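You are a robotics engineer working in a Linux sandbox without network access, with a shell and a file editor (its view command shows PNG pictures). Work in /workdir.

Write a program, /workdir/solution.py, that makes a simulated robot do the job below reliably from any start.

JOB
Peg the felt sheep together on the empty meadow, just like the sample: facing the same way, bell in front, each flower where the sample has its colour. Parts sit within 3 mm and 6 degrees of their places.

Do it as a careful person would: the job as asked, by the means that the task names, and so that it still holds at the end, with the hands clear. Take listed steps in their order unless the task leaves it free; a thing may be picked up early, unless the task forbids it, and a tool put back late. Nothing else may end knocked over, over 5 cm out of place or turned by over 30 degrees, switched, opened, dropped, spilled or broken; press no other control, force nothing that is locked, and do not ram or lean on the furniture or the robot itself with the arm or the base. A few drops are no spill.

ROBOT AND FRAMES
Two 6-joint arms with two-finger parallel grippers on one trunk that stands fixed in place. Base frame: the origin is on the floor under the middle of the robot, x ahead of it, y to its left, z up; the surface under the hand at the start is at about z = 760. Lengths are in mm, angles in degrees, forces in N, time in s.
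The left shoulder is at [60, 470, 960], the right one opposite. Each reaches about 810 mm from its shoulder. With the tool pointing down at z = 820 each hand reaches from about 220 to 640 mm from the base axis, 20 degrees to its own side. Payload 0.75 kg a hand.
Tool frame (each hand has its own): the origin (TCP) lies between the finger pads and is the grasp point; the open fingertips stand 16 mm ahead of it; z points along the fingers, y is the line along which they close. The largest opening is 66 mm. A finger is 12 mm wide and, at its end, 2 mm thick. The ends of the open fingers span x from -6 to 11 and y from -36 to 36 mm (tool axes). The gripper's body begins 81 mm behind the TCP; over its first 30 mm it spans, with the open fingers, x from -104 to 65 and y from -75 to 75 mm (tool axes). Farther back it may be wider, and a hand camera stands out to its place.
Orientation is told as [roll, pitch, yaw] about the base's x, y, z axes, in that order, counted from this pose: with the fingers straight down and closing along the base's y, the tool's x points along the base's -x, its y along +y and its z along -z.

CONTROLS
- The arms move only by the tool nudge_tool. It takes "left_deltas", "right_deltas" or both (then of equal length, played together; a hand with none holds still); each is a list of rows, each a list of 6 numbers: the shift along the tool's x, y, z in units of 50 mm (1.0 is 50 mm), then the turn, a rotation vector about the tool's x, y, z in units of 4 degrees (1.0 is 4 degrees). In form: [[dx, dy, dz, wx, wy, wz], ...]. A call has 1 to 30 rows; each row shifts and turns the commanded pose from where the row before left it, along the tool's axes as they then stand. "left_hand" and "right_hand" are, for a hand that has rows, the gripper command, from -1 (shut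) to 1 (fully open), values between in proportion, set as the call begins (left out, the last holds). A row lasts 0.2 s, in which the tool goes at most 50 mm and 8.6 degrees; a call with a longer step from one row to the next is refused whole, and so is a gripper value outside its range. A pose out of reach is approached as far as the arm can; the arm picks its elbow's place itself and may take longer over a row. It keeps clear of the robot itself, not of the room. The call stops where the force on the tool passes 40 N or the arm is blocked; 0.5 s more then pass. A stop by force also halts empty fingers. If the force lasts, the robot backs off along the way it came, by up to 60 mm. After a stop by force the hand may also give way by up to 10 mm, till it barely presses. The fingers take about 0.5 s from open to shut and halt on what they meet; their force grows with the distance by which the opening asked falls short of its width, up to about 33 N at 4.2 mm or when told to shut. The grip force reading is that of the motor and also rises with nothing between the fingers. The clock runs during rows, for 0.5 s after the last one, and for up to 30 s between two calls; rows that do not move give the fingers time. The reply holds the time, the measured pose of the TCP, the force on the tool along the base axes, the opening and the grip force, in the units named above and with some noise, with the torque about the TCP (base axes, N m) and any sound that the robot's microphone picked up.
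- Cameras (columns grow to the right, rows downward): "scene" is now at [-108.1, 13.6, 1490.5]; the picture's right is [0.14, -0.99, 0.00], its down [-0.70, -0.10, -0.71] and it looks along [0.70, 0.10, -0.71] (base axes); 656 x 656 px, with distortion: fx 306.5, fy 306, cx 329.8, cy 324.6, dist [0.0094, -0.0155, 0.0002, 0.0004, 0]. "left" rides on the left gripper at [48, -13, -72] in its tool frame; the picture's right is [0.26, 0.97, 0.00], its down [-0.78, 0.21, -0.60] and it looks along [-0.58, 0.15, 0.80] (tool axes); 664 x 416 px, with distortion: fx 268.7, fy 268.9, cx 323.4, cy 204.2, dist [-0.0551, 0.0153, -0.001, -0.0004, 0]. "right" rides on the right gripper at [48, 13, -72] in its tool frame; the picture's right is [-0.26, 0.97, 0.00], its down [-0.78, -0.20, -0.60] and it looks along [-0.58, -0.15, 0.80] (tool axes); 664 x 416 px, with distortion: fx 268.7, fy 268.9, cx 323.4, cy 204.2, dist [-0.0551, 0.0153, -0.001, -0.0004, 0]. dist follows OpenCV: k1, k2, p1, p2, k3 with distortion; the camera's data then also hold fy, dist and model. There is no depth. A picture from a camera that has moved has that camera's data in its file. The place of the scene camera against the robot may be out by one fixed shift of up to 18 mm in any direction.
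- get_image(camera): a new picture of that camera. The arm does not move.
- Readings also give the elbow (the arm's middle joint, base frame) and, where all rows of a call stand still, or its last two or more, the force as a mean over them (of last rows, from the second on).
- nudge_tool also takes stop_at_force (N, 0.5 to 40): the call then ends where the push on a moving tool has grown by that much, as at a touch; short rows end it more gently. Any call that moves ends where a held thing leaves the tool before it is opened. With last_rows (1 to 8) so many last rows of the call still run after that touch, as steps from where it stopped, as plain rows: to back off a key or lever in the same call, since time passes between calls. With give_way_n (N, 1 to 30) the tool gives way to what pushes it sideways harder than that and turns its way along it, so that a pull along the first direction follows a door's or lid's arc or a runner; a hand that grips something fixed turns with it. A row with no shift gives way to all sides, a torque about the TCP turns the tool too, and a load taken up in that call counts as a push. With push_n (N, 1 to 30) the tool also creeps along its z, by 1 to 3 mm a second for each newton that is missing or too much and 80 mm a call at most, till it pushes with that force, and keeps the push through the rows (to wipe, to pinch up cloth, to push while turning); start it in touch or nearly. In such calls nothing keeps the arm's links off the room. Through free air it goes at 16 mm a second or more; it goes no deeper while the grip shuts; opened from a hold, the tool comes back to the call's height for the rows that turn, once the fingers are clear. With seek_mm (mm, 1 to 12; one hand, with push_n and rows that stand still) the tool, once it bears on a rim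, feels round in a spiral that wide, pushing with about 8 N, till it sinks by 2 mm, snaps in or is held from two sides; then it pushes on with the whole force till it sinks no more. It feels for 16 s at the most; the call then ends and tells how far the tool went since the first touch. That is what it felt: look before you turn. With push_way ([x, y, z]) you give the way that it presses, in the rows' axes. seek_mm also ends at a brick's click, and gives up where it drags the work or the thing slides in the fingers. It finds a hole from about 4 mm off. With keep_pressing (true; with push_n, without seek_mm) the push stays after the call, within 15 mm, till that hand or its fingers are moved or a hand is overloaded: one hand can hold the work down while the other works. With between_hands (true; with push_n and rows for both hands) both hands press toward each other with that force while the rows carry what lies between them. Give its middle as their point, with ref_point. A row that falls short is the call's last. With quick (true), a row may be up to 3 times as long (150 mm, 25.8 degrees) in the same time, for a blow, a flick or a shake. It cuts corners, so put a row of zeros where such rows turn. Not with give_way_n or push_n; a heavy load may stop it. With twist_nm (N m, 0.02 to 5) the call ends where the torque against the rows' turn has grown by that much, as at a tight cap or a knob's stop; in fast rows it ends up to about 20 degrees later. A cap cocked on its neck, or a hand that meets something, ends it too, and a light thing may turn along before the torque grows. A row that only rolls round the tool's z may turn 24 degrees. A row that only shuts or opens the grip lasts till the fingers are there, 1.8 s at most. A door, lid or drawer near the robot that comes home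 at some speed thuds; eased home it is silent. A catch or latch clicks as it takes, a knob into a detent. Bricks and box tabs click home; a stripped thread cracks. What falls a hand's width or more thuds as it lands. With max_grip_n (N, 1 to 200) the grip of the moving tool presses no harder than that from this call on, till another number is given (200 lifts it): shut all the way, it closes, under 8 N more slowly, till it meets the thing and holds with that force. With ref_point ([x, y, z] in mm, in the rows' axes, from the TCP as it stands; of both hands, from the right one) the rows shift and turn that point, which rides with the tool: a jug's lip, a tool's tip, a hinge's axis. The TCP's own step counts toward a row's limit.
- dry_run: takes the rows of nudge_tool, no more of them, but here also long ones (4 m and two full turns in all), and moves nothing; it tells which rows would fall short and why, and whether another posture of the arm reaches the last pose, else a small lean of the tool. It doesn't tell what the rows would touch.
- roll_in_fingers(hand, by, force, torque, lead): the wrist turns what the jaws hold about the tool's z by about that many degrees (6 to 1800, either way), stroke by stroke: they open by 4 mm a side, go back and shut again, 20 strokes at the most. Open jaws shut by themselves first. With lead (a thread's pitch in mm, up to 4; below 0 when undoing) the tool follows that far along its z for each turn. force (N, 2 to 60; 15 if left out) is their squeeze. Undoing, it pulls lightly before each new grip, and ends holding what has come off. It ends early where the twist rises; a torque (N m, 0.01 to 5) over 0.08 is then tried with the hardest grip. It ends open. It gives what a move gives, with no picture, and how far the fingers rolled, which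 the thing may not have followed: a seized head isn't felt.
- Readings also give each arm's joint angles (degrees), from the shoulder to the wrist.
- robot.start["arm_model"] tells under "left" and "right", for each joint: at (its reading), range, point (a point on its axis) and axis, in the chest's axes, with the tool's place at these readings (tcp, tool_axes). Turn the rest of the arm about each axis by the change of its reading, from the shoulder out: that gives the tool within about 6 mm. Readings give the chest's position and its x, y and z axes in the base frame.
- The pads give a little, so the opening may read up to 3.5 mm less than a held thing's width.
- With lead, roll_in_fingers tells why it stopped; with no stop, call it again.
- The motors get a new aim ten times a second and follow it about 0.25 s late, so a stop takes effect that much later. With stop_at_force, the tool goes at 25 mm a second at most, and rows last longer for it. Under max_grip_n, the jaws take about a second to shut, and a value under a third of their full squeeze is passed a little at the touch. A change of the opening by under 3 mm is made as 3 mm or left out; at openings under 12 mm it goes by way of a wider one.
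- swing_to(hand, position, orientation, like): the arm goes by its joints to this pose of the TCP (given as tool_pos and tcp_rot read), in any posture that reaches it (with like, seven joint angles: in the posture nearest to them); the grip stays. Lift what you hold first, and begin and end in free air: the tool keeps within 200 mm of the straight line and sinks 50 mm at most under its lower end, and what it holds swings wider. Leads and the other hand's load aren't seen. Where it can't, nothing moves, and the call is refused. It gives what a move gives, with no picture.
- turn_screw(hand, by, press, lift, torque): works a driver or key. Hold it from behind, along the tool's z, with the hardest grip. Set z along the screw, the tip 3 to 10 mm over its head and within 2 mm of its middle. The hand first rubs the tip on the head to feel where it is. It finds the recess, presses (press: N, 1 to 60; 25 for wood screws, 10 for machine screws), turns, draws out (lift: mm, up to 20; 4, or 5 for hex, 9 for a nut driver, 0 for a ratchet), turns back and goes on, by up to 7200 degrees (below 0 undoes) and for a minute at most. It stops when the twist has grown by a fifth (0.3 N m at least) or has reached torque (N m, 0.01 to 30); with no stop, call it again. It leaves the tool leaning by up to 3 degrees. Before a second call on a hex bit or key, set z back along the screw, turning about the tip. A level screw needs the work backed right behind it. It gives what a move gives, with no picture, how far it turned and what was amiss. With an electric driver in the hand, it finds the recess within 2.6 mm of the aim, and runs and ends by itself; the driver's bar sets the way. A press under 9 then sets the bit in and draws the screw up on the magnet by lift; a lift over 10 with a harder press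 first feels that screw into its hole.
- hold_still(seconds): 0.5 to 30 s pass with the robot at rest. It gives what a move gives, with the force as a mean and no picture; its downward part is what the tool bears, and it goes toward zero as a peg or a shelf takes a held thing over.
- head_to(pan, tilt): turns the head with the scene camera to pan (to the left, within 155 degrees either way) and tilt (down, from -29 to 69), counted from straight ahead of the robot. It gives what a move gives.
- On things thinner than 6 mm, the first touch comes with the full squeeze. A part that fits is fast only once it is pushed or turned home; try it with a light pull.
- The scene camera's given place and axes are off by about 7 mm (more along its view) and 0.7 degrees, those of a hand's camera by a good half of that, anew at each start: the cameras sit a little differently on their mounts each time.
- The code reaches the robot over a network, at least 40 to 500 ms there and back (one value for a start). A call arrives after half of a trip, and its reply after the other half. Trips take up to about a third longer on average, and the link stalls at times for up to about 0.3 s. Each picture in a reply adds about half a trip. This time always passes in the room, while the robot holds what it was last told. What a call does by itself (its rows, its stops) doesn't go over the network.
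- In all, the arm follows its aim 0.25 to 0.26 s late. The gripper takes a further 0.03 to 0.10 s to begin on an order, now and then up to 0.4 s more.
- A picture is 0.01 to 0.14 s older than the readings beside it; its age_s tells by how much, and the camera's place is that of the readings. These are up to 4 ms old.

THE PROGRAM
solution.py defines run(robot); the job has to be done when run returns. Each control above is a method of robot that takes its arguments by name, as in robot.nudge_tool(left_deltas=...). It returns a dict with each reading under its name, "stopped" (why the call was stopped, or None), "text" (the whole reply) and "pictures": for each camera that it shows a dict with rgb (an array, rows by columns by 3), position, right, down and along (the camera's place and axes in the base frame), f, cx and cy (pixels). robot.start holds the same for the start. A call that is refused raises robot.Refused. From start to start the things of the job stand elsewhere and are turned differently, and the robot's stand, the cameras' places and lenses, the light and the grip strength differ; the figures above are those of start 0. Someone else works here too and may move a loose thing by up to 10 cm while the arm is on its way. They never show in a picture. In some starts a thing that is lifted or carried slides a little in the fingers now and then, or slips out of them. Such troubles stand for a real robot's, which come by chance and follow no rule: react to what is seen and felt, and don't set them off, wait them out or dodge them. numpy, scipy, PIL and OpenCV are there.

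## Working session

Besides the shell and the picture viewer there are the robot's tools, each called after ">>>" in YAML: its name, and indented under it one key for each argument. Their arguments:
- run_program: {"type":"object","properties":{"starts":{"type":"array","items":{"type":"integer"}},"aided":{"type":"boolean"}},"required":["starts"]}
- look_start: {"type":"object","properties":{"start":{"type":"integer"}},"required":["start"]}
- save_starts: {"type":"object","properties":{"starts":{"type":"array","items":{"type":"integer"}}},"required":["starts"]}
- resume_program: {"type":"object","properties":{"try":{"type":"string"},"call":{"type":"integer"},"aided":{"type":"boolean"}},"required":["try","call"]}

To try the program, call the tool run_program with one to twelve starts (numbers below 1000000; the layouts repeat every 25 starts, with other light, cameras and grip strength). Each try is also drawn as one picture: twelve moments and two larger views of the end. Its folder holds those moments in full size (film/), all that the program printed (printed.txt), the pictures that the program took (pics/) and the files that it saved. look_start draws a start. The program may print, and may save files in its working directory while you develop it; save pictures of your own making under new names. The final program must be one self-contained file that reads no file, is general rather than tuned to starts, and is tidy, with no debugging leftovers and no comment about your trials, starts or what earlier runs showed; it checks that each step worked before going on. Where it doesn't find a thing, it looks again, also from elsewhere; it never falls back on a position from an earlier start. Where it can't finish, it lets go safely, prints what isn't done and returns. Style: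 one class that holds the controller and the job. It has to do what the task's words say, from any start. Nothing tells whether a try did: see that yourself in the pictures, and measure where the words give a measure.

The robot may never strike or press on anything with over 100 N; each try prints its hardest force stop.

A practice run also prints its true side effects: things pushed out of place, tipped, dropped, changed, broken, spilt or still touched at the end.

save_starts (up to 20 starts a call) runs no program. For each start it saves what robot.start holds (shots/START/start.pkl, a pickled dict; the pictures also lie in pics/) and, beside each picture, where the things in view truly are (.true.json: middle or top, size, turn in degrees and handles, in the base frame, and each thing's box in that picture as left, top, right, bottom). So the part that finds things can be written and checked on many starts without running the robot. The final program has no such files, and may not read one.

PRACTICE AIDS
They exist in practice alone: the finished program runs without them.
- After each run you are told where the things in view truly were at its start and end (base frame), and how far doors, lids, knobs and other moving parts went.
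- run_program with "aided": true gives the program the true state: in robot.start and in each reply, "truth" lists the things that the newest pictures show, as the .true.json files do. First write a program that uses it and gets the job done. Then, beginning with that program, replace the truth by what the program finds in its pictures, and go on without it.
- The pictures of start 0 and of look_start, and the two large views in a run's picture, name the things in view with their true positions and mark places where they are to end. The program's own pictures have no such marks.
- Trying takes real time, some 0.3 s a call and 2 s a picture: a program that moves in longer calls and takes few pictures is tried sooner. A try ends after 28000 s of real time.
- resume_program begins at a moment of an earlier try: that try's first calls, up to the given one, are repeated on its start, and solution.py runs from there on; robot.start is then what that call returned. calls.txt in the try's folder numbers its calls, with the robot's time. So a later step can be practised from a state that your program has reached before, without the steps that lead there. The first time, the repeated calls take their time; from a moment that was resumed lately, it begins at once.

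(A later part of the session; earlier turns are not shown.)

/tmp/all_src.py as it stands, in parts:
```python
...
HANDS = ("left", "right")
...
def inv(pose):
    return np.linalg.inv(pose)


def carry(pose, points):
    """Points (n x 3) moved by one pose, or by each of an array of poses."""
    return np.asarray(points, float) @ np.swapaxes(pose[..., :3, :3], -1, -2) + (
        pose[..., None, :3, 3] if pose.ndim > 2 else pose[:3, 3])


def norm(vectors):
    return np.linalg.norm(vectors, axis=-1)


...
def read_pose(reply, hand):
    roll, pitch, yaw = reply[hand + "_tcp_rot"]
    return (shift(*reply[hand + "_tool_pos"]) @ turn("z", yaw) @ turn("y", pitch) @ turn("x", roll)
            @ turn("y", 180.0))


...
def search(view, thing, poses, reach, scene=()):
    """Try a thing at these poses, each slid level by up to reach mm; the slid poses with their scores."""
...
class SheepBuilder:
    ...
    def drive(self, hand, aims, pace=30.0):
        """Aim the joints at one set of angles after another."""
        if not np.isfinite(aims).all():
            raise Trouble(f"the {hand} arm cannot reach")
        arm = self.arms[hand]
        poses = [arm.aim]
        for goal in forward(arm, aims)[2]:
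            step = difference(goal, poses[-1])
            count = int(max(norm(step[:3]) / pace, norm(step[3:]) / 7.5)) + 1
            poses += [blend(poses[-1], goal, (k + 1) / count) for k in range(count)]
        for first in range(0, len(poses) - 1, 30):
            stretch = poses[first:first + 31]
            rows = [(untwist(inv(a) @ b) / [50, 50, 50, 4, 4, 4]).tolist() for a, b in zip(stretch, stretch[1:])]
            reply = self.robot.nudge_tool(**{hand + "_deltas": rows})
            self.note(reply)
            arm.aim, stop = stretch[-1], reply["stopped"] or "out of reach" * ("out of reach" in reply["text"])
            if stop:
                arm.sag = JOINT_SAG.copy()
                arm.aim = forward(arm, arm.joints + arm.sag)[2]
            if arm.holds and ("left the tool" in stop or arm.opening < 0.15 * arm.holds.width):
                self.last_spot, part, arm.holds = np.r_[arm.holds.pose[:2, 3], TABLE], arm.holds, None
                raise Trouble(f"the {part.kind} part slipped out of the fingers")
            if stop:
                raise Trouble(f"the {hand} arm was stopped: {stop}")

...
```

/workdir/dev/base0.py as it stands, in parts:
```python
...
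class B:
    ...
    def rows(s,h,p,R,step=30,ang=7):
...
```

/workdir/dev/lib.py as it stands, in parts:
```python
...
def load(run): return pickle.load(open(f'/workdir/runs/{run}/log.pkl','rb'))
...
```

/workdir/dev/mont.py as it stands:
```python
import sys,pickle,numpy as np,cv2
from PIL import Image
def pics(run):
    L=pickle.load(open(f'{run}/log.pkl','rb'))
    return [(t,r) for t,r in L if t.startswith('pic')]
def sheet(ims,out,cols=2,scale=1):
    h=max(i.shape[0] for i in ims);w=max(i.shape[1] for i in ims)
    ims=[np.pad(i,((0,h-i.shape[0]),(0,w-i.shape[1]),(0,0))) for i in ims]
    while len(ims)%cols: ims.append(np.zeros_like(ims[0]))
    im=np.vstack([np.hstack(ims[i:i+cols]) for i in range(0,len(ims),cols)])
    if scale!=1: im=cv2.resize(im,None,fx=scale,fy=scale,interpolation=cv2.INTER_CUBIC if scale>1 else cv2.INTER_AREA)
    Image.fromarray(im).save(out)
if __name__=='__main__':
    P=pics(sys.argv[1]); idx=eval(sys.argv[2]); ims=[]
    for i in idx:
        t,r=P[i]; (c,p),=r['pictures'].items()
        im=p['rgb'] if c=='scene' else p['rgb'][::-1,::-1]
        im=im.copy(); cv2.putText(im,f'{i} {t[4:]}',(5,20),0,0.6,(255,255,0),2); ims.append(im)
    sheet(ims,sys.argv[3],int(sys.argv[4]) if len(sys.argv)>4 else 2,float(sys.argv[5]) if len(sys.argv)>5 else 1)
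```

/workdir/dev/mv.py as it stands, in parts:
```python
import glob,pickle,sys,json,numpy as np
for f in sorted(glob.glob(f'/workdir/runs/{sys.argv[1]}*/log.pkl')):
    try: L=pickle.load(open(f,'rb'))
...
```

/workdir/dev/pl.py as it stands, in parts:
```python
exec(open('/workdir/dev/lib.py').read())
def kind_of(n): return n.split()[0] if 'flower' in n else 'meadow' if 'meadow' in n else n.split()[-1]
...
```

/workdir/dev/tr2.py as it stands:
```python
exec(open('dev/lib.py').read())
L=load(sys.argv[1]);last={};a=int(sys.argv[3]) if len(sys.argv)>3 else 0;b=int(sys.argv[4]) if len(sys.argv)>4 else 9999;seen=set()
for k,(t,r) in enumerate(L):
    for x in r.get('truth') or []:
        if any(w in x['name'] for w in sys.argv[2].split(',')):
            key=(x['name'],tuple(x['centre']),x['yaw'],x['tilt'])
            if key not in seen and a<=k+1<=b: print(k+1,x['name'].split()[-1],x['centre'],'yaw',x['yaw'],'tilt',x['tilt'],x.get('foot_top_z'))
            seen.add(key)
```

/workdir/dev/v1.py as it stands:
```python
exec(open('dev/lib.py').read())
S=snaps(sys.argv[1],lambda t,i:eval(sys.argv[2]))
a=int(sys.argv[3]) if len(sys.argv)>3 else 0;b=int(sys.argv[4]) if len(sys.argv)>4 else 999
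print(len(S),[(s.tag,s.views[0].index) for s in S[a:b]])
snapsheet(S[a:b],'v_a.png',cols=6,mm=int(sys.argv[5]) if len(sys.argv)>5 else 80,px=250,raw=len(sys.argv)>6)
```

View /workdir/v_a.png

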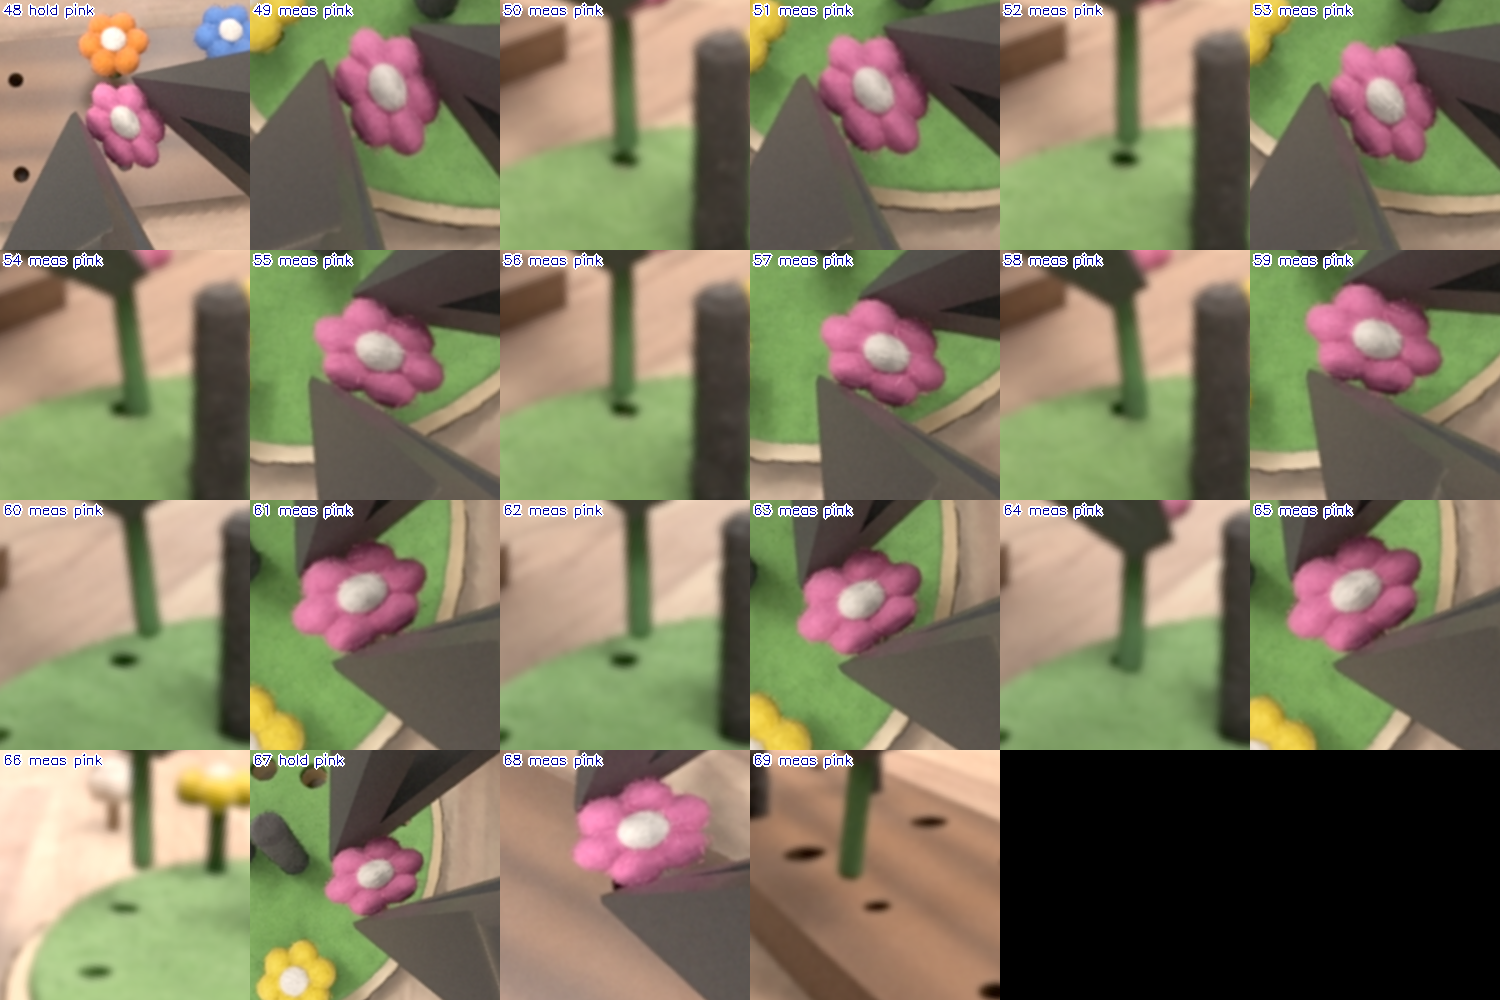

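```bash
cd /workdir && export OMP_NUM_THREADS=1; sed -n '/c498\] SEAT/,$p' runs/023_start12/notes.txt | cut -c1-170 | grep -v "LETGO\|looking again\|edge"; python3 dev/tr2.py 023_start12 ear 498 700 | awk '{printf "%s | ", $0} NR%2==0 {print ""}' | sed 's/\.0//g'; python3 dev/v1.py 023_start12 "'ear' in t" 0 18 60
```

```text
[t1023 c498] SEAT ear 12 try 1
[t1023 c498]  pick ear right lean 20/20 w 16.5 cost 4.2  [505. -34. 763.]
  spot r 0.66 m 0.89 n 87 [-0.1 -0.2  1.7  0.5 -0.3 -0.1]
  spot r 0.48 m 0.76 n 110 [-0.  -0.5  1.4 -0.1 -0.2 -0.1]
[t1055 c509]   grip 14.2 6.0 F [-0.3, 0.2, 0.0] q [  48.   52.   64.  -14.   49. -133.]
  hold [-0.6  0.1  0.1  3.1 -2.3  3.7] 14.2
  onward 1.2 False
   STOPPED 514 stopped in row 12 (right hand): the held thing left the tool; the commanded pose is now the measured one
TROUBLE the ear part slipped out of the fingers
[t1143 c541] STOCK ############... [('ear', 0.47)] missing []
[t1143 c541] SEAT ear 12 try 2
  detours 480 best 6.8 in 26s
[t1143 c541]  pick ear left lean 36/48 w 25.8 cost 11.0 rest [693. 172. 762.]
TROUBLE the ear part is not where it should be
  spot r 0.31 m 0.39 n 133 [ 0.   0.7 -0.2  0.  -0.1  0.5]
[t1243 c566] STOCK ############... [('ear', 0.46)] missing []
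[t1243 c566] SEAT ear 12 try 3
  detours 480 best 7.8 in 42s
[t1243 c566]  pick ear left lean 40/49 w 23.7 cost 12.0 rest [693. 172. 762.]
  spot r 0.37 m 0.52 n 91 [ 3.3  0.5  0.   1.1  1.4 -2.3]
  spot r 0.29 m 0.42 n 118 [-0.5  0.4 -0.4 -0.2  0.3  0. ]
   STOPPED 577 stopped in row 3 (left hand): the held thing left the tool; the commanded pose is now the measured one
[t1298 c577]   grip 6.5 0.1 F [0.1, -1.0, -0.5] q [  29.   60.   59.  -37.   22. -123.]
TROUBLE the fingers missed the ear part
[t1370 c604] STOCK ############... [('ear', 0.49), ('ear', 0.49)] missing []
[t1370 c604] SEAT ear 12 try 4
  detours 480 best 8.8 in 24s
[t1370 c604]  pick ear left lean 70/42 w 15.6 cost 11.4 rest [698. 176. 763.]
TROUBLE the ear part is not where it should be
  spot r 0.21 m 0.29 n 93 [-1.1 -0.8  0.7 -0.5 -0.2 -0.5]
[t1472 c629] STOCK ############... [('ear', 0.48)] missing []
[t1472 c629] SEAT ear 12 try 5
  detours 480 best 9.8 in 34s
[t1472 c629]  pick ear left lean 70/43 w 15.6 cost 12.5 rest [697. 177. 763.]
  spot r 0.32 m 0.54 n 68 [-1.1  0.7  2.1  1.   0.4  1. ]
  spot r 0.32 m 0.53 n 80 [-1.5  0.4  0.1  0.8  0.3  1.4]
[t1527 c640]   grip 10.3 7.6 F [3.4, -1.7, -0.1] q [ 25.  64.  47. -12.  30.  35.]
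  hold [ 1.9 -0.2  2.8  2.  13.1 -2.4] 10.2
  onward inf False
TROUBLE the ear part has nowhere to go
  hold [ 0.6  0.1  0.7 -0.2  5.2 -1.3] 10.2
  detours 480 best 6.8 in 31s
TROUBLE the ear part has nowhere to go
TROUBLE the left arm cannot reach
TROUBLE the left arm cannot reach
   STOPPED 646 stopped in row 10 (left hand): the held thing left the tool; the commanded pose is now the measured one
TROUBLE the ear part slipped out of the fingers
[t1629 c672] STOCK ############... [] missing []
[t1629 c672] SEAT ear 12 try 6
  detours 912 best 10.8 in 44s
TROUBLE no ear part is in reach
[t1723 c695] STOCK ############... [('ear', 0.48)] missing []
QUIT
END 1723.1 1918.303435087204
509 ear [493, -43, 764] yaw 119 tilt 34 [747, 782] | 510 ear [493, -42, 778] yaw 119 tilt 34 [760, 796] | 
511 ear [493, -42, 793] yaw 119 tilt 34 [775, 811] | 513 ear [568, -77, 972] yaw -54 tilt 40 [955, 989] | 
514 ear [675, -163, 770] yaw -169 tilt 180 [760, 780] | 573 ear [685, 160, 764] yaw 160 tilt 31 [746, 781] | 
575 ear [685, 159, 764] yaw 160 tilt 31 [746, 781] | 577 ear [702, 160, 766] yaw 82 tilt 71 [754, 778] | 
578 ear [709, 176, 766] yaw 89 tilt 71 [754, 778] | 640 ear [709, 175, 766] yaw 102 tilt 75 [756, 777] | 
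641 ear [708, 176, 778] yaw 102 tilt 76 [768, 789] | 642 ear [708, 176, 793] yaw 103 tilt 76 [783, 803] | 
644 ear [708, 176, 812] yaw 103 tilt 76 [801, 822] | 646 ear [666, 115, 770] yaw 152 tilt 180 [760, 780] | 
11 [('spot ear', 161), ('spot ear', 162), ('hold ear', 163), ('spot ear', 172), ('spot ear', 181), ('spot ear', 182), ('spot ear', 191), ('spot ear', 200), ('spot ear', 201), ('hold ear', 202), ('hold ear', 203)]
```

View /workdir/v_a.png

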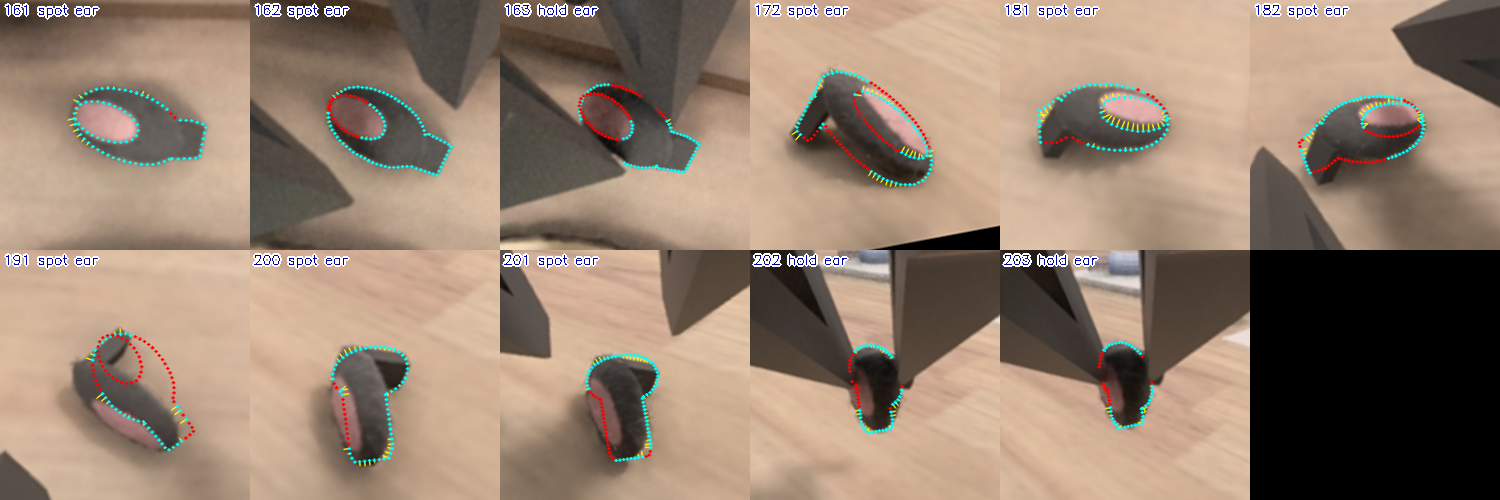

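```bash
cd /workdir && cat > dev/sl.py <<'EOF'
exec(open('dev/lib.py').read())
import glob
# true position of the held thing in the read tool frame, along each carry
for run in sorted(glob.glob(f'runs/{sys.argv[1]}*')):
    run=run.split('/')[-1]
    try: L=load(run)
    except Exception: continue
    out=[];held={}
    for k,(t,r) in enumerate(L):
        if t!='nudge_tool': continue
        for h in HANDS:
            a=r['args']
            P=read_pose(r,h)
            if a.get(h+'_hand')==-1: held[h]=[k,[]]
            elif h+'_hand' in a and h in held:
                k0,tr=held.pop(h)
                if len(tr)>3:
                    nm=tr[0][0];X=np.array([x[1] for x in tr[:7]]);out.append(f"c{k0+1} {nm} {np.round(X[-1]-X[1]).astype(int)}".replace('  ',' '))
            if h in held and r.get('truth'):
                x=min(r['truth'],key=lambda x:norm(np.array(x['centre'])-P[:3,3]))
                held[h][1].append((x['name'].split()[-1],carry(inv(P),x['centre'])))
    print(run,' | '.join(out))
EOF
python3 dev/sl.py 023
```

```text
023_start11 c42 leg [15 -5 -4] | c77 leg [-14 -1 -4] | c116 flower [ 5 -3 5] | c153 flower [-5 2 7] | c203 leg [6 8 5] | c240 leg [ -1 -15 10] | c276 flower [6 9 7] | c315 flower [ 8 -9 -3] | c348 body [-3 3 -2] | c370 body [11 -5 -6] | c405 tuft [2 0 3] | c443 collar [-1 -4 -2] | c491 collar [ 0 -1 0] | c514 collar [-2 2 4] | c546 head [-1 -3 0] | c567 head [ 4 -10 -3] | c600 ear [-3 10 4]
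023_start12 c42 flower [-3 0 -1] | c83 flower [-2 1 -2] | c116 flower [-1 1 -1] | c150 leg [-1 -2 1] | c186 leg [0 0 0] | c218 flower [-2 2 -1] | c254 leg [0 0 0] | c288 leg [ 2 2 -2] | c321 body [ 3 -3 0] | c354 tuft [-1 -2 1] | c413 collar [1 1 6] | c436 collar [ 3 -2 -2] | c473 head [-1 -2 1] | c509 ear [ 27 -23 80] | c640 ear [-21 62 85]
023_start14 c110 flower [ 0 0 -1] | c143 flower [ 9 -3 -5] | c194 flower [-5 -4 0] | c227 flower [-7 -4 2] | c261 leg [ 4 -10  2] | c299 leg [0 1 0] | c332 leg [-4 7 0] | c370 leg [-3 4 -2] | c586 body [ 2 1 -1] | c619 tuft [ 2 -4 -1] | c653 collar [-1 5 -3] | c687 head [ 1 0 -1] | c709 head [-5 6 -1] | c873 head [ 6 -6 -1] | c931 ear [ 0 -11 -8] | c963 ear [-3 -4 -2] | c985 ear [ 5 11 5] | c1017 tuft [-3 -5 1]
023_start18 c61 flower [ 3 -6 -2] | c94 flower [-9 1 -1] | c133 flower [15 -8 8] | c182 flower [-6 -5 -1] | c222 leg [18 -5 -5] | c255 leg [-7 6 0] | c310 leg [ 7 -9 -3] | c345 leg [ 1 -5 0] | c378 body [-6 2 4] | c414 tuft [ 1 -5 2] | c445 collar [-5 1 1] | c471 collar [ -2 -14 -6] | c504 head [-16  3 -10] | c539 ear [ 3 -16 11]
023_start2 c42 flower [ 9 3 -5]
023_start20 c41 flower [ 1 -2 -1] | c75 flower [ 0 -3 0] | c109 leg [1 3 1] | c144 leg [-2 0 0] | c190 flower [-2 -2 -1] | c226 flower [-2 -7 1] | c262 leg [-5 1 -2] | c296 leg [-7 1 -5] | c328 body [ 4 -3 6] | c360 tuft [ 9 -5 7] | c395 collar [ 1 -4 1] | c451 head [-1 -5 2] | c498 ear [ 0 -1 -4] | c555 ear [-4 -2 0]
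023_start21 
023_start22 c41 leg [ 0 1 -2] | c76 flower [-1 0 -1] | c108 flower [1 1 0] | c143 flower [ 0 0 -1] | c242 flower [-2 2 -1] | c276 leg [0 1 0] | c312 flower [-2 1 1] | c349 leg [8 0 0] | c381 leg [5 0 0] | c414 body [-1 1 3] | c438 body [1 3 1] | c472 tuft [3 1 0] | c507 collar [-3 -1 0] | c556 head [-1 -1 1] | c578 head [0 2 1] | c613 ear [-2 0 -1] | c657 ear [-2 5 4] | c753 ear [-2 1 1] | c789 ear [-1 -1 0] | c823 ear [-1 0 -1] | c857 tuft [-2 -2 0]
023_start4 c41 flower [3 1 0] | c75 flower [-5 2 3] | c197 flower [ 0 -2 2] | c230 leg [0 2 0] | c266 leg [3 1 0] | c298 flower [ 2 -3 4] | c333 leg [-1 -1 3] | c369 leg [5 3 2] | c407 flower [ 1 -3 3] | c439 body [ 0 2 -1] | c473 tuft [5 2 2] | c512 collar [ 4 0 -9] | c546 head [ 1 8 -6] | c580 ear [ 1 -1 1] | c625 ear [-1 -3 -2] | c657 ear [ 2 -4 -2] | c718 tuft [-1 -4 0]
023_start5 c41 flower [ 1 -2 1]
023_start6 c41 flower [-5 -1 -2] | c74 leg [ 0 -3 4] | c110 leg [0 8 9] | c186 flower [ 2 1 -1] | c221 flower [ 3 0 -2] | c271 leg [ 1 -2 0] | c313 leg [ 4 -6 -5] | c409 flower [ 2 -6 6] | c450 body [1 1 0] | c484 tuft [-1 -5 5] | c520 collar [-8 -1 2] | c541 collar [ 7 -7 12] | c576 head [ 6 -2 10] | c637 ear [-3 3 -4] | c700 ear [ 0 -3 0] | c732 ear [-1 -1 -4] | c753 ear [ 5 11 6] | c787 ear [-1 1 1] | c820 ear [-2 0 0] | c855 ear [ 3 -1 0]
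023_start9 c42 flower [-4 -4 -1] | c80 leg [1 1 0] | c118 leg [-5 -1 -4] | c153 flower [ 4 1 -1]
```

```bash
cd /workdir && cat > dev/sl.py <<'EOF'
import sys,re,glob,numpy as np
def vec(s): return np.array(s.split(),float)
for f in sorted(glob.glob(f'/workdir/runs/{sys.argv[1]}*/notes.txt')):
    out=[];first=False
    for l in open(f):
        if ' pick ' in l: kind=l.split('pick ')[1].split()[0];first=True
        if 'hand [' in l and first:
            v=vec(re.search(r'hand \[([^\]]*)\]',l)[1]);m=re.search(r' m (\S+)',l)[1];first=False
            if np.linalg.norm(v[:3])>2 or np.linalg.norm(v[3:])>7 or float(m)<.7: out.append(f"{re.search(r'c[0-9]+',l)[0]} {kind} m{m} {' '.join('%g'%x for x in v)}")
    print(f.split('/')[-2],' | '.join(out))
EOF
python3 dev/sl.py 023; grep -h "RUB" runs/023*/notes.txt | awk '{k=$2; if(k=="yellow"||k=="pink"||k=="blue"||k=="orange")k="flower"; c[k" calls "$6]++} END{for(x in c)print x,c[x]}' | sort | tr '\n' ';'
```

```text
023_start11 c89 leg m0.83 2.1 0.2 -2.2 1.4 0.5 1.1 | c166 blue m0.92 -1.1 -0.3 2.2 -1.2 -0.2 -1.4 | c253 leg m0.83 1 0 -2.2 0.3 4.3 0.8 | c284 pink m0.68 -1.1 0.4 2.3 -0.3 1.8 -0.7 | c379 body m0.65 6.5 -0.1 -4.5 -2.7 2.1 -3.7 | c416 tuft m0.86 0.8 0.2 -2.4 -0.6 2.2 0.3
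023_start12 c124 blue m0.85 -1.6 -0.3 3.3 -0.2 1.9 -0.1 | c195 leg m0.81 2.5 0.2 -3.3 -0.4 -1.6 -0.3 | c263 leg m0.90 -1.1 -0.2 1.7 -0.3 1.3 -0.1
023_start14 c154 blue m0.77 -1 -0.4 2.3 -0.4 1.2 -0.8 | c203 pink m0.96 -1.2 0.3 2.3 -1.1 -5 0.6 | c274 leg m0.78 1.3 0 -1.6 0.8 -1.1 0 | c627 tuft m0.90 -1 0.4 1.7 0.1 3.8 -0
023_start18 c105 blue m0.81 -1.4 0.3 1.7 0.3 -6.7 0.3 | c143 yellow m0.92 -0.9 0.5 2 0 -5.2 0.7 | c263 leg m0.79 1.5 0.1 -2.2 0.2 -1.1 -0.4 | c389 body m0.85 -2.5 0.1 3.1 -1.2 2.1 0.6
023_start2 c51 yellow m0.50 -0.4 -1 0.5 -0.3 -1.1 4.4
023_start20 c118 leg m0.86 0.7 0.5 -2.1 0.5 -0.7 -0.1 | c153 leg m0.60 2.1 1 -2.8 -4.5 0.1 -2 | c369 tuft m0.78 1 -0.2 -1.8 -1.4 -2.9 0.9 | c403 collar m0.97 0 -0.1 2.5 1 -1.5 -0.6 | c507 ear m0.52 -1.3 -0.3 2.2 -1.3 -9.9 -3.7
023_start21 
023_start22 c118 blue m0.93 -1.7 -0.3 2.5 0.3 0 -0.1 | c252 pink m0.94 -0.4 -0.2 2.4 0.6 -2.2 -0.8 | c323 yellow m0.96 -1.6 -0.2 2.4 0.2 0.6 0.8 | c447 body m0.62 0.1 -0.2 -0.2 0 -0.2 -0.7 | c483 tuft m0.86 1.5 0.2 -2.9 -0.5 -0.2 0.5 | c625 ear m0.90 -1.1 -0.2 1.7 -0.2 0.6 -0.7 | c669 ear m0.59 -3.3 0.5 2.4 2 8.5 2.4 | c832 ear m0.65 -0.1 -0.2 0.1 -0.2 5 -0.4 | c867 tuft m0.86 0.6 0.2 -2.1 -0.8 3.5 -0.7
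023_start4 c49 yellow m0.76 -1.3 0.6 1.4 0.6 4.3 -0.8 | c85 pink m0.92 -1.5 -0.1 2.7 0.5 -2.1 0.5 | c205 pink m0.96 -1.6 0.3 3 -0.6 1.2 1.2 | c306 blue m0.76 -1.3 -0.3 2.8 -0.2 1.9 -0.5 | c484 tuft m0.80 1.2 -0.4 -2.4 -0.3 -1.4 0.5
023_start5 
023_start6 c49 yellow m0.90 -1.6 -0.5 4 -1.2 5.4 0.3 | c121 leg m0.65 1.2 -0.8 -1.4 -0.8 6.2 -0.8 | c197 pink m0.97 -2.1 0.2 3.2 1.5 -1 1.7 | c232 blue m0.97 -1.4 0.2 3.5 -0.4 -0.7 0.1 | c280 leg m0.70 1.8 -1 -0.6 -1.4 -2.7 -1 | c459 body m0.71 -1.7 -0.6 1.7 0.6 -0.9 -0.4 | c495 tuft m0.73 -2.1 0.2 -1.6 -0.3 1.1 0.5 | c550 collar m0.94 -1.4 -0.6 3.4 1.7 -0.9 -0.1 | c832 ear m0.67 0.5 -0.1 -1.2 0.5 2.9 -1.7
023_start9 c92 leg m0.78 3.7 -0.9 -3.9 -1.8 -2.5 -2.6 | c161 pink m0.97 -1.3 0 2.6 0 1.6 0.7
body calls 1 8;collar calls 1 8;collar calls 4 1;ear calls 1 22;ear calls 2 1;flower calls 1 37;flower calls 2 5;flower calls 3 8;flower calls 4 10;head calls 1 10;head calls 2 1;head calls 4 10;leg calls 1 37;leg calls 2 2;leg calls 4 6;tuft calls 1 10;tuft calls 3 1;
```

```bash
cd /workdir && export OMP_NUM_THREADS=1; for s in "11 591" "20 488"; do set -- $s; sed -n "/c$2\] SEAT/,\$p" runs/023_start$1/notes.txt | cut -c1-170 | grep -v "LETGO\|looking again" | head -32; done; python3 dev/tr2.py 023_start20 ear 488 600 | awk '{printf "%s | ", $0} NR%2==0 {print ""}' | sed 's/\.0//g'; python3 dev/v1.py 023_start20 "'ear' in t" 0 18 60; cp v_a.png v_b.png;  python3 dev/v1.py 023_start11 "'ear' in t or 'collar' in t" 0 18 70
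```

```text
[t1324 c591] SEAT ear 12 try 1
[t1324 c591]  pick ear left lean 60/40 w 22.4 cost 7.7  [659. 174. 763.]
  spot r 0.64 m 0.79 n 85 [-0.3 -0.6  0.5 -3.   0.1 -2.3]
  spot r 0.68 m 0.82 n 110 [ 0.3  0.2  0.4 -0.8  0.1 -0.1]
   edge [0.3 0.2 0.3] dz -1.9 F [2.4, 0.8, 2.7]
[t1351 c600]   grip 11.8 9.9 F [2.7, -1.1, -0.1] q [ 16.  66.  45.  48.  46. 128.]
  hold [ -2.5  -0.2  -0.4   0.  -32.8   0. ] 11.7
  detours 480 best 7.2 in 44s
  onward inf False
TROUBLE the ear part has nowhere to go
  hold [-0.6  0.  -0.   0.2 -2.3  1. ] 11.7
  detours 480 best 7.2 in 30s
TROUBLE the ear part has nowhere to go
TROUBLE the left arm cannot reach
   edge [1.3 0.3 2.7] dz -4.0 F [-1.3, 0.5, 0.5]
[t1501 c635] STOCK ###########.... [('tuft', 0.49)] missing []
QUIT
END 1500.8 1709.6473908424377
[t1019 c488] SEAT ear 12 try 1
  detours 480 best 6.3 in 27s
  detours 480 best 6.3 in 25s
[t1019 c488]  pick ear right lean 19/50 w 19.7 cost 6.9  [443.  59. 762.]
  spot r 0.72 m 0.98 n 106 [ 1.4  0.3  1.9  0.7 -1.9 -0.2]
  spot r 0.60 m 0.88 n 110 [ 0.5  0.6  0.7  0.5  0.1 -0.5]
   edge [ 0.  -0.  -0.2] dz -2.0 F [0.4, 0.0, -0.9]
[t1077 c498]   grip 12.5 7.8 F [1.0, 0.5, 0.1] q [ 59.  49.  84. -99.  14. 112.]
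  hold [-0.2 -0.2 -0.2  0.8 15.8 -4.7] 12.5
  onward 1.7 False
[t1100 c507]   meas w 0.78 m 0.52 n 69 seat [ 0.3 -0.7  2.3  0.8 -0.2  0.4] hand [-1.3 -0.3  2.2 -1.3 -9.9 -3.7] rel [ 3.3 -1.9  6.4 -9.1 -4.   3.9]
[t1104 c510]   meas w 0.86 m 0.54 n 63 seat [-0.2 -0.1 -0.2 -0.1  0.  -0.1] hand [-1.2 -0.2  1.4 -1.5 -2.8 -1.8] rel [ 0.  -2.3  5.1 -2.  -2.1  2.1]
   edge [-0.5  0.1 -1. ] dz 0.0 F [2.7, 2.3, 0.7]
   RUB ear (2.5, 4.0) calls 1 [-0.7 -1.3 -3.8] F [0.5, 0.1, -0.9] sag [ 0.1 -1.4 -0.5 -0.1  0.1  0.1]
[t1110 c515]   meas w 0.85 m 0.47 n 47 seat [-1.2 -3.3 -0.6  1.2 -1.5  1.6] hand [-0.3 -0.3  0.4 -0.1 -0.9  0.4] rel [ 2.   0.4 -3.4 -2.  -0.1  0.3]
   edge [ 0.  -0.2  4.4] dz -3.7 F [-1.7, -1.1, 0.6]
   lower -9 [ 0.4 -0.  -4.6] True
TROUBLE the ear part is not seen where it should be
[t1184 c544] STOCK ############... [] missing []
[t1184 c544] SEAT ear 12 try 2
  detours 480 best 6.5 in 53s
[t1184 c544]  pick ear left lean 65/36 w 15.6 cost 8.6 rest [574. 112. 763.]
  spot r 0.59 m 0.88 n 87 [ 0.6 -0.4  1.6  0.1  0.4 -1.7]
  spot r 0.62 m 0.88 n 110 [ 0.3  0.2  0.8  0.1 -0.  -0.2]
   edge [ 1.  -0.1  0.2] dz -2.0 F [2.6, -1.2, 0.0]
[t1237 c555]   grip 14.8 7.4 F [0.8, 0.3, 0.0] q [ 25.  64.  45.  38.  62. 118.]
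  hold [-0.6 -0.2  0.1  2.5 -1.6  5.5] 14.8
  onward 7.1 (array([352., -91., 763., -23., -37., 156.]), False)
   edge [ 1.6 -1.7  5.2] dz -4.0 F [0.0, 1.0, 3.0]
[t1260 c566] SEAT ear 12 try 3
[t1260 c566]  pick ear right lean 40/17 w 22.4 cost 4.0  [353. -94. 762.]
  spot r 0.54 m 0.72 n 84 [-0.8  0.6  0.7 -0.3  1.5  0.8]
498 ear [436, 57, 766] yaw 122 tilt 53 [749, 782] | 499 ear [436, 57, 780] yaw 121 tilt 53 [764, 797] | 
500 ear [437, 58, 797] yaw 120 tilt 53 [780, 813] | 502 ear [542, -104, 925] yaw 74 tilt 43 [911, 939] | 
503 ear [542, -104, 911] yaw 74 tilt 43 [897, 924] | 504 ear [542, -104, 910] yaw 74 tilt 43 [897, 924] | 
508 ear [539, -106, 911] yaw 79 tilt 42 [897, 926] | 511 ear [537, -105, 908] yaw 79 tilt 42 [893, 922] | 
512 ear [538, -105, 903] yaw 79 tilt 43 [889, 917] | 513 ear [537, -106, 903] yaw 79 tilt 44 [889, 917] | 
516 ear [536, -108, 902] yaw 77 tilt 47 [888, 915] | 517 ear [518, -47, 770] yaw -79 tilt 180 [760, 780] | 
555 ear [580, 101, 764] yaw -170 tilt 28 [748, 780] | 556 ear [580, 101, 774] yaw -170 tilt 28 [758, 790] | 
557 ear [580, 101, 789] yaw -170 tilt 28 [773, 805] | 558 ear [580, 101, 788] yaw -170 tilt 28 [772, 805] | 
559 ear [343, -102, 785] yaw 160 tilt 29 [768, 802] | 560 ear [350, -100, 765] yaw 161 tilt 29 [748, 782] | 
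561 ear [349, -104, 764] yaw 163 tilt 31 [747, 781] | 562 ear [350, -104, 764] yaw 163 tilt 28 [748, 779] | 
563 ear [350, -104, 764] yaw 161 tilt 28 [748, 779] | 577 ear [352, -96, 769] yaw -76 tilt 98 [759, 779] | 
578 ear [353, -96, 769] yaw -71 tilt 98 [759, 778] | 11 [('spot ear', 162), ('spot ear', 163), ('hold ear', 164), ('meas ear', 165), ('meas ear', 167), ('meas ear', 169), ('spot ear', 181), ('spot ear', 182), ('hold ear', 183), ('spot ear', 185), ('spot ear', 186)]
18 [('spot collar', 131), ('spot collar', 132), ('hold collar', 133), ('spot collar', 135), ('spot collar', 144), ('spot collar', 145), ('hold collar', 146), ('spot collar', 148), ('spot collar', 149), ('hold collar', 150), ('meas collar', 151), ('meas collar', 153), ('meas collar', 155), ('left collar', 157), ('spot ear', 174), ('spot ear', 175), ('hold ear', 176), ('hold ear', 177)]
```

View /workdir/v_b.png

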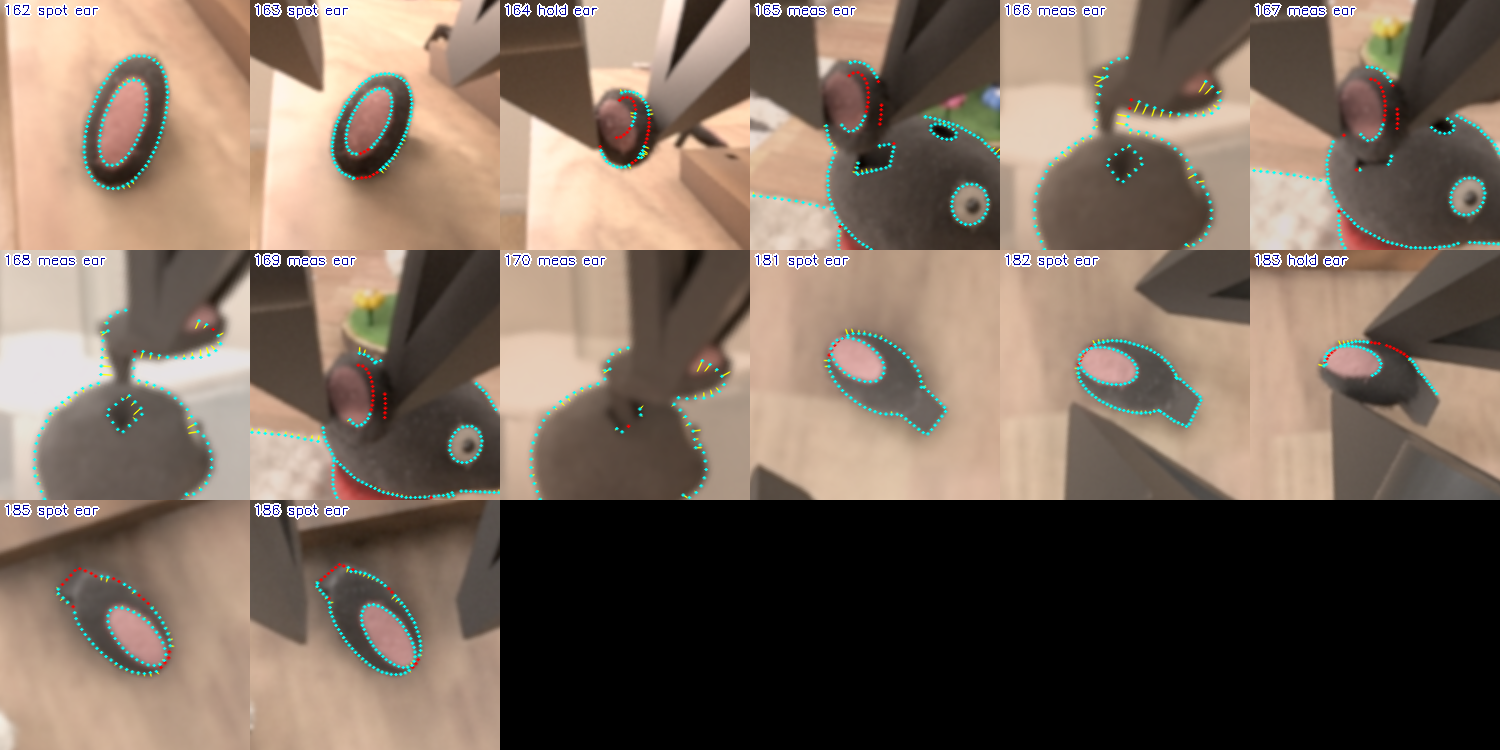

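View /workdir/v_a.png

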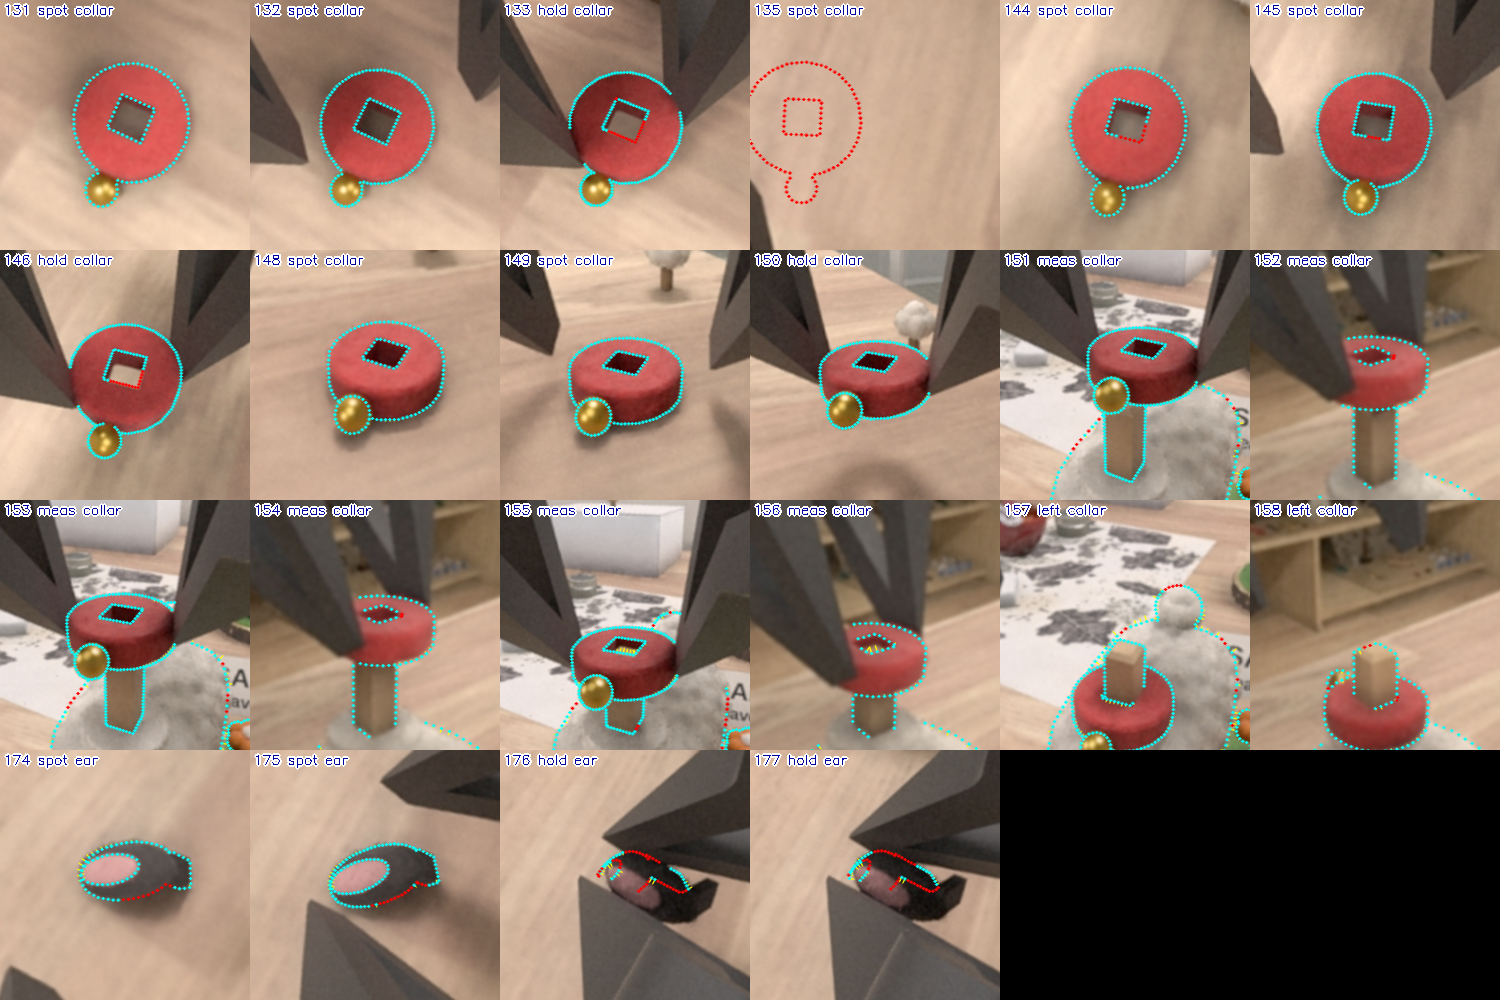

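```bash
cd /workdir && export OMP_NUM_THREADS=1; grep -l "left the tool" runs/*/notes.txt runs/*/printed.txt; grep -B6 "left the tool" runs/019*/notes.txt | cut -c1-200; python3 - <<'EOF'
exec(open('dev/lib.py').read())
L=load('023_start12')
for k in list(range(508,515))+list(range(639,647)):
    t,r=L[k]
    if t=='nudge_tool':
        h='right' if k<600 else 'left';rows=np.array(r['args'][h+'_deltas'])
        print(k+1,r['t'],r[h+'_gripper_width'],r[h+'_grip_force'],len(rows),(norm(rows[:,:3])*50).max().round(),(norm(rows[:,3:])*4).max().round(1),r[h+'_tool_pos'],r[h+'_tcp_rot'])
print(L[513][1]['text'][:700])
EOF
sed -n '/c689\] SEAT/,$p' runs/023_start6/notes.txt | grep "pick\|onward\|hold\|detours\|grip" | cut -c1-150
```

```text
runs/019_start2/notes.txt
runs/023_start12/notes.txt
runs/019_start2/notes.txt-  spot r 0.57 m 0.75 n 119 [ 3.3  3.3  4.7  0.3 -3.6  0.1]
runs/019_start2/notes.txt-  spot r 0.53 m 0.69 n 137 [-1.1  0.4  0.5 -1.6 -1.3  1.9]
runs/019_start2/notes.txt-   edge [ 0.2  0.2 -0.1] dz -2.0 F [0.0, -0.3, -0.6]
runs/019_start2/notes.txt-[t1145 c523]   grip 15.2 6.4 F [0.9, 1.3, -0.4] q [ 70.  36. 115. -95.  39. 144.]
runs/019_start2/notes.txt-  hold [-0.3  0.2  0.1  5.7 -0.2 -0.4] 15.2
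runs/019_start2/notes.txt-  onward 6.8 (array([438., -36., 763.]), False)
runs/019_start2/notes.txt:   STOPPED 527 stopped in row 9 (right hand): the held thing left the tool; the commanded pose is now the measured one
runs/019_start2/notes.txt:TROUBLE the right arm was stopped: stopped in row 9 (right hand): the held thing left the tool; the commanded pose is now the measured one
runs/019_start2/notes.txt:the right arm was stopped: stopped in row 9 (right hand): the held thing left the tool; the commanded pose is now the measured one; looking again
509 1055.1 14.2 6.0 3 0.0 0.0 [488.2, -49.5, 782.5] [-2.0, 19.3, -171.8]
510 1057.2 14.2 5.9 8 16.0 1.2 [488.3, -48.6, 796.4] [-2.4, 19.4, -172.2]
511 1059.5 14.2 6.0 7 16.0 1.5 [487.7, -48.6, 811.6] [-2.6, 19.3, -172.3]
513 1067.4 14.2 6.3 30 28.0 7.4 [556.5, -83.0, 987.8] [-6.6, -28.8, 40.6]
514 1071.0 0.0 25.7 19 22.0 7.3 [583.5, -113.4, 987.4] [25.7, -6.9, -49.4]
515 1072.3 6.0 0.0 3 0.0 0.0 [583.5, -113.4, 987.4] [25.7, -6.9, -49.4]
640 1526.8 10.3 7.6 3 0.0 0.0 [707.0, 194.2, 782.3] [-14.2, -37.8, 7.0]
641 1529.0 10.2 6.8 8 10.0 0.3 [705.7, 194.9, 794.5] [-14.2, -37.5, 7.2]
642 1531.3 10.2 6.7 7 10.0 0.3 [705.6, 195.2, 808.9] [-14.3, -37.3, 7.4]
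644 1534.5 10.2 6.6 8 17.0 1.1 [705.3, 195.1, 827.7] [-14.4, -37.3, 7.3]
646 1562.2 0.3 0.1 18 27.0 5.7 [606.8, 98.4, 864.5] [-3.1, -20.0, -25.9]
647 1563.4 6.6 0.0 3 0.0 0.0 [608.2, 98.4, 863.2] [-3.0, -20.4, -26.0]
t: 1071.0
left_tool_pos: [324.8, 347.9, 1031.9]
left_tcp_rot: [-3.6, -10.1, -22.6]
left_force: [0.5, 0.8, 0.4]
left_torque: [0.03, -0.03, -0.01]
left_gripper_width: 66.0
left_grip_force: 0.1
left_joint angles: [22.2, -19.1, 0.0, 115.7, 3.8, 73.3, -1.5]
left_elbow: [20.9, 486.0, 1263.0]
right_tool_pos: [583.5, -113.4, 987.4]
right_tcp_rot: [25.7, -6.9, -49.4]
right_force: [1.9, 0.7, 0.3]
right_torque: [-0.01, 0.06, 0.02]
right_gripper_width: 0.0
right_grip_force: 25.7
right_joint angles: [35.5, 42.3, 0.0, 43.2, -4.2, 68.4, 84.0]
right_elbow: [260.0, -327.0, 1142.1]
right joints allow a turn about the tool's z of: [90.0, -260.0]
chest position: [-0.0, 0.0, 960.0]
chest axes: [[1.0, 0.0, 0.0], 
[t1450 c689]  pick ear left lean 60/33 w 15.6 cost 5.4  [621. 122. 763.]
[t1490 c700]   grip 14.6 7.1 F [-0.8, 1.2, -0.4] q [ 28.  61.  50.  19.  43. 161.]
  hold [ 0. -0. -0. -0. -0. -0.] 14.6
  onward 5.2 False
  detours 912 best 7.3 in 35s
[t1526 c723]  pick ear left lean 50/22 w 29.0 cost 11.3 rest [564. 174. 763.]
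[t1578 c732]   grip 27.6 7.7 F [-2.9, 3.6, 0.4] q [ 42.  65.  40. -32.  78. 101.]
  hold [ -2.2  -0.1  -0.4  10.  -10.4 -11.8] 27.6
  onward 16.2 (array([582., 154., 763., -63.,  53.,  85.]), False)
  detours 912 best 7.3 in 33s
[t1605 c744]  pick ear left lean 40/33 w 29.0 cost 10.4 rest [582. 154. 764.]
[t1657 c753]   grip 28.5 5.0 F [1.4, -0.9, 0.4] q [22. 49. 75. 37. 43. 94.]
  hold [ 0.5 -0.2 -0.7  9.1  1.8  6.5] 28.5
  onward 9.9 (array([462., 100., 765.,   0.,   0., -16.]), True)
  detours 480 best 8.3 in 29s
[t1702 c777]  pick ear left lean 0/3 w 15.6 cost 10.3 rest [462. 100. 764.]
[t1754 c787]   grip 14.9 8.1 F [-0.1, -0.4, 0.6] q [ 41.  49.  64.  -1.  67. 113.]
  hold [ 0. -0.  0.  0. -0.  0.] 14.9
  onward 9.0 (array([461., 100., 765.,   0.,   0.,  15.]), True)
  detours 480 best 9.3 in 25s
[t1794 c811]  pick ear left lean 0/1 w 15.6 cost 11.4 rest [461. 100. 764.]
[t1833 c820]   grip 14.9 5.3 F [-0.5, 0.9, -0.2] q [ 42.  50.  64.  -1.  69. 144.]
  hold [-0. -0.  0.  0. -0.  0.] 14.9
  onward 9.7 (array([436.,  73., 765.,  -0.,   0.,  76.]), True)
  detours 480 best 10.3 in 24s
[t1890 c847]  pick ear left lean 0/3 w 15.6 cost 12.7 rest [435.  72. 764.]
[t1927 c855]   grip 14.9 7.9 F [-1.5, 1.8, -1.5] q [  47.   48.   68.    1.   66. -147.]
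  hold [ 0.  0. -0.  0.  0.  0.] 14.9
  onward 10.7 (array([461., 100., 765.,   0.,  -0., -14.]), True)
```

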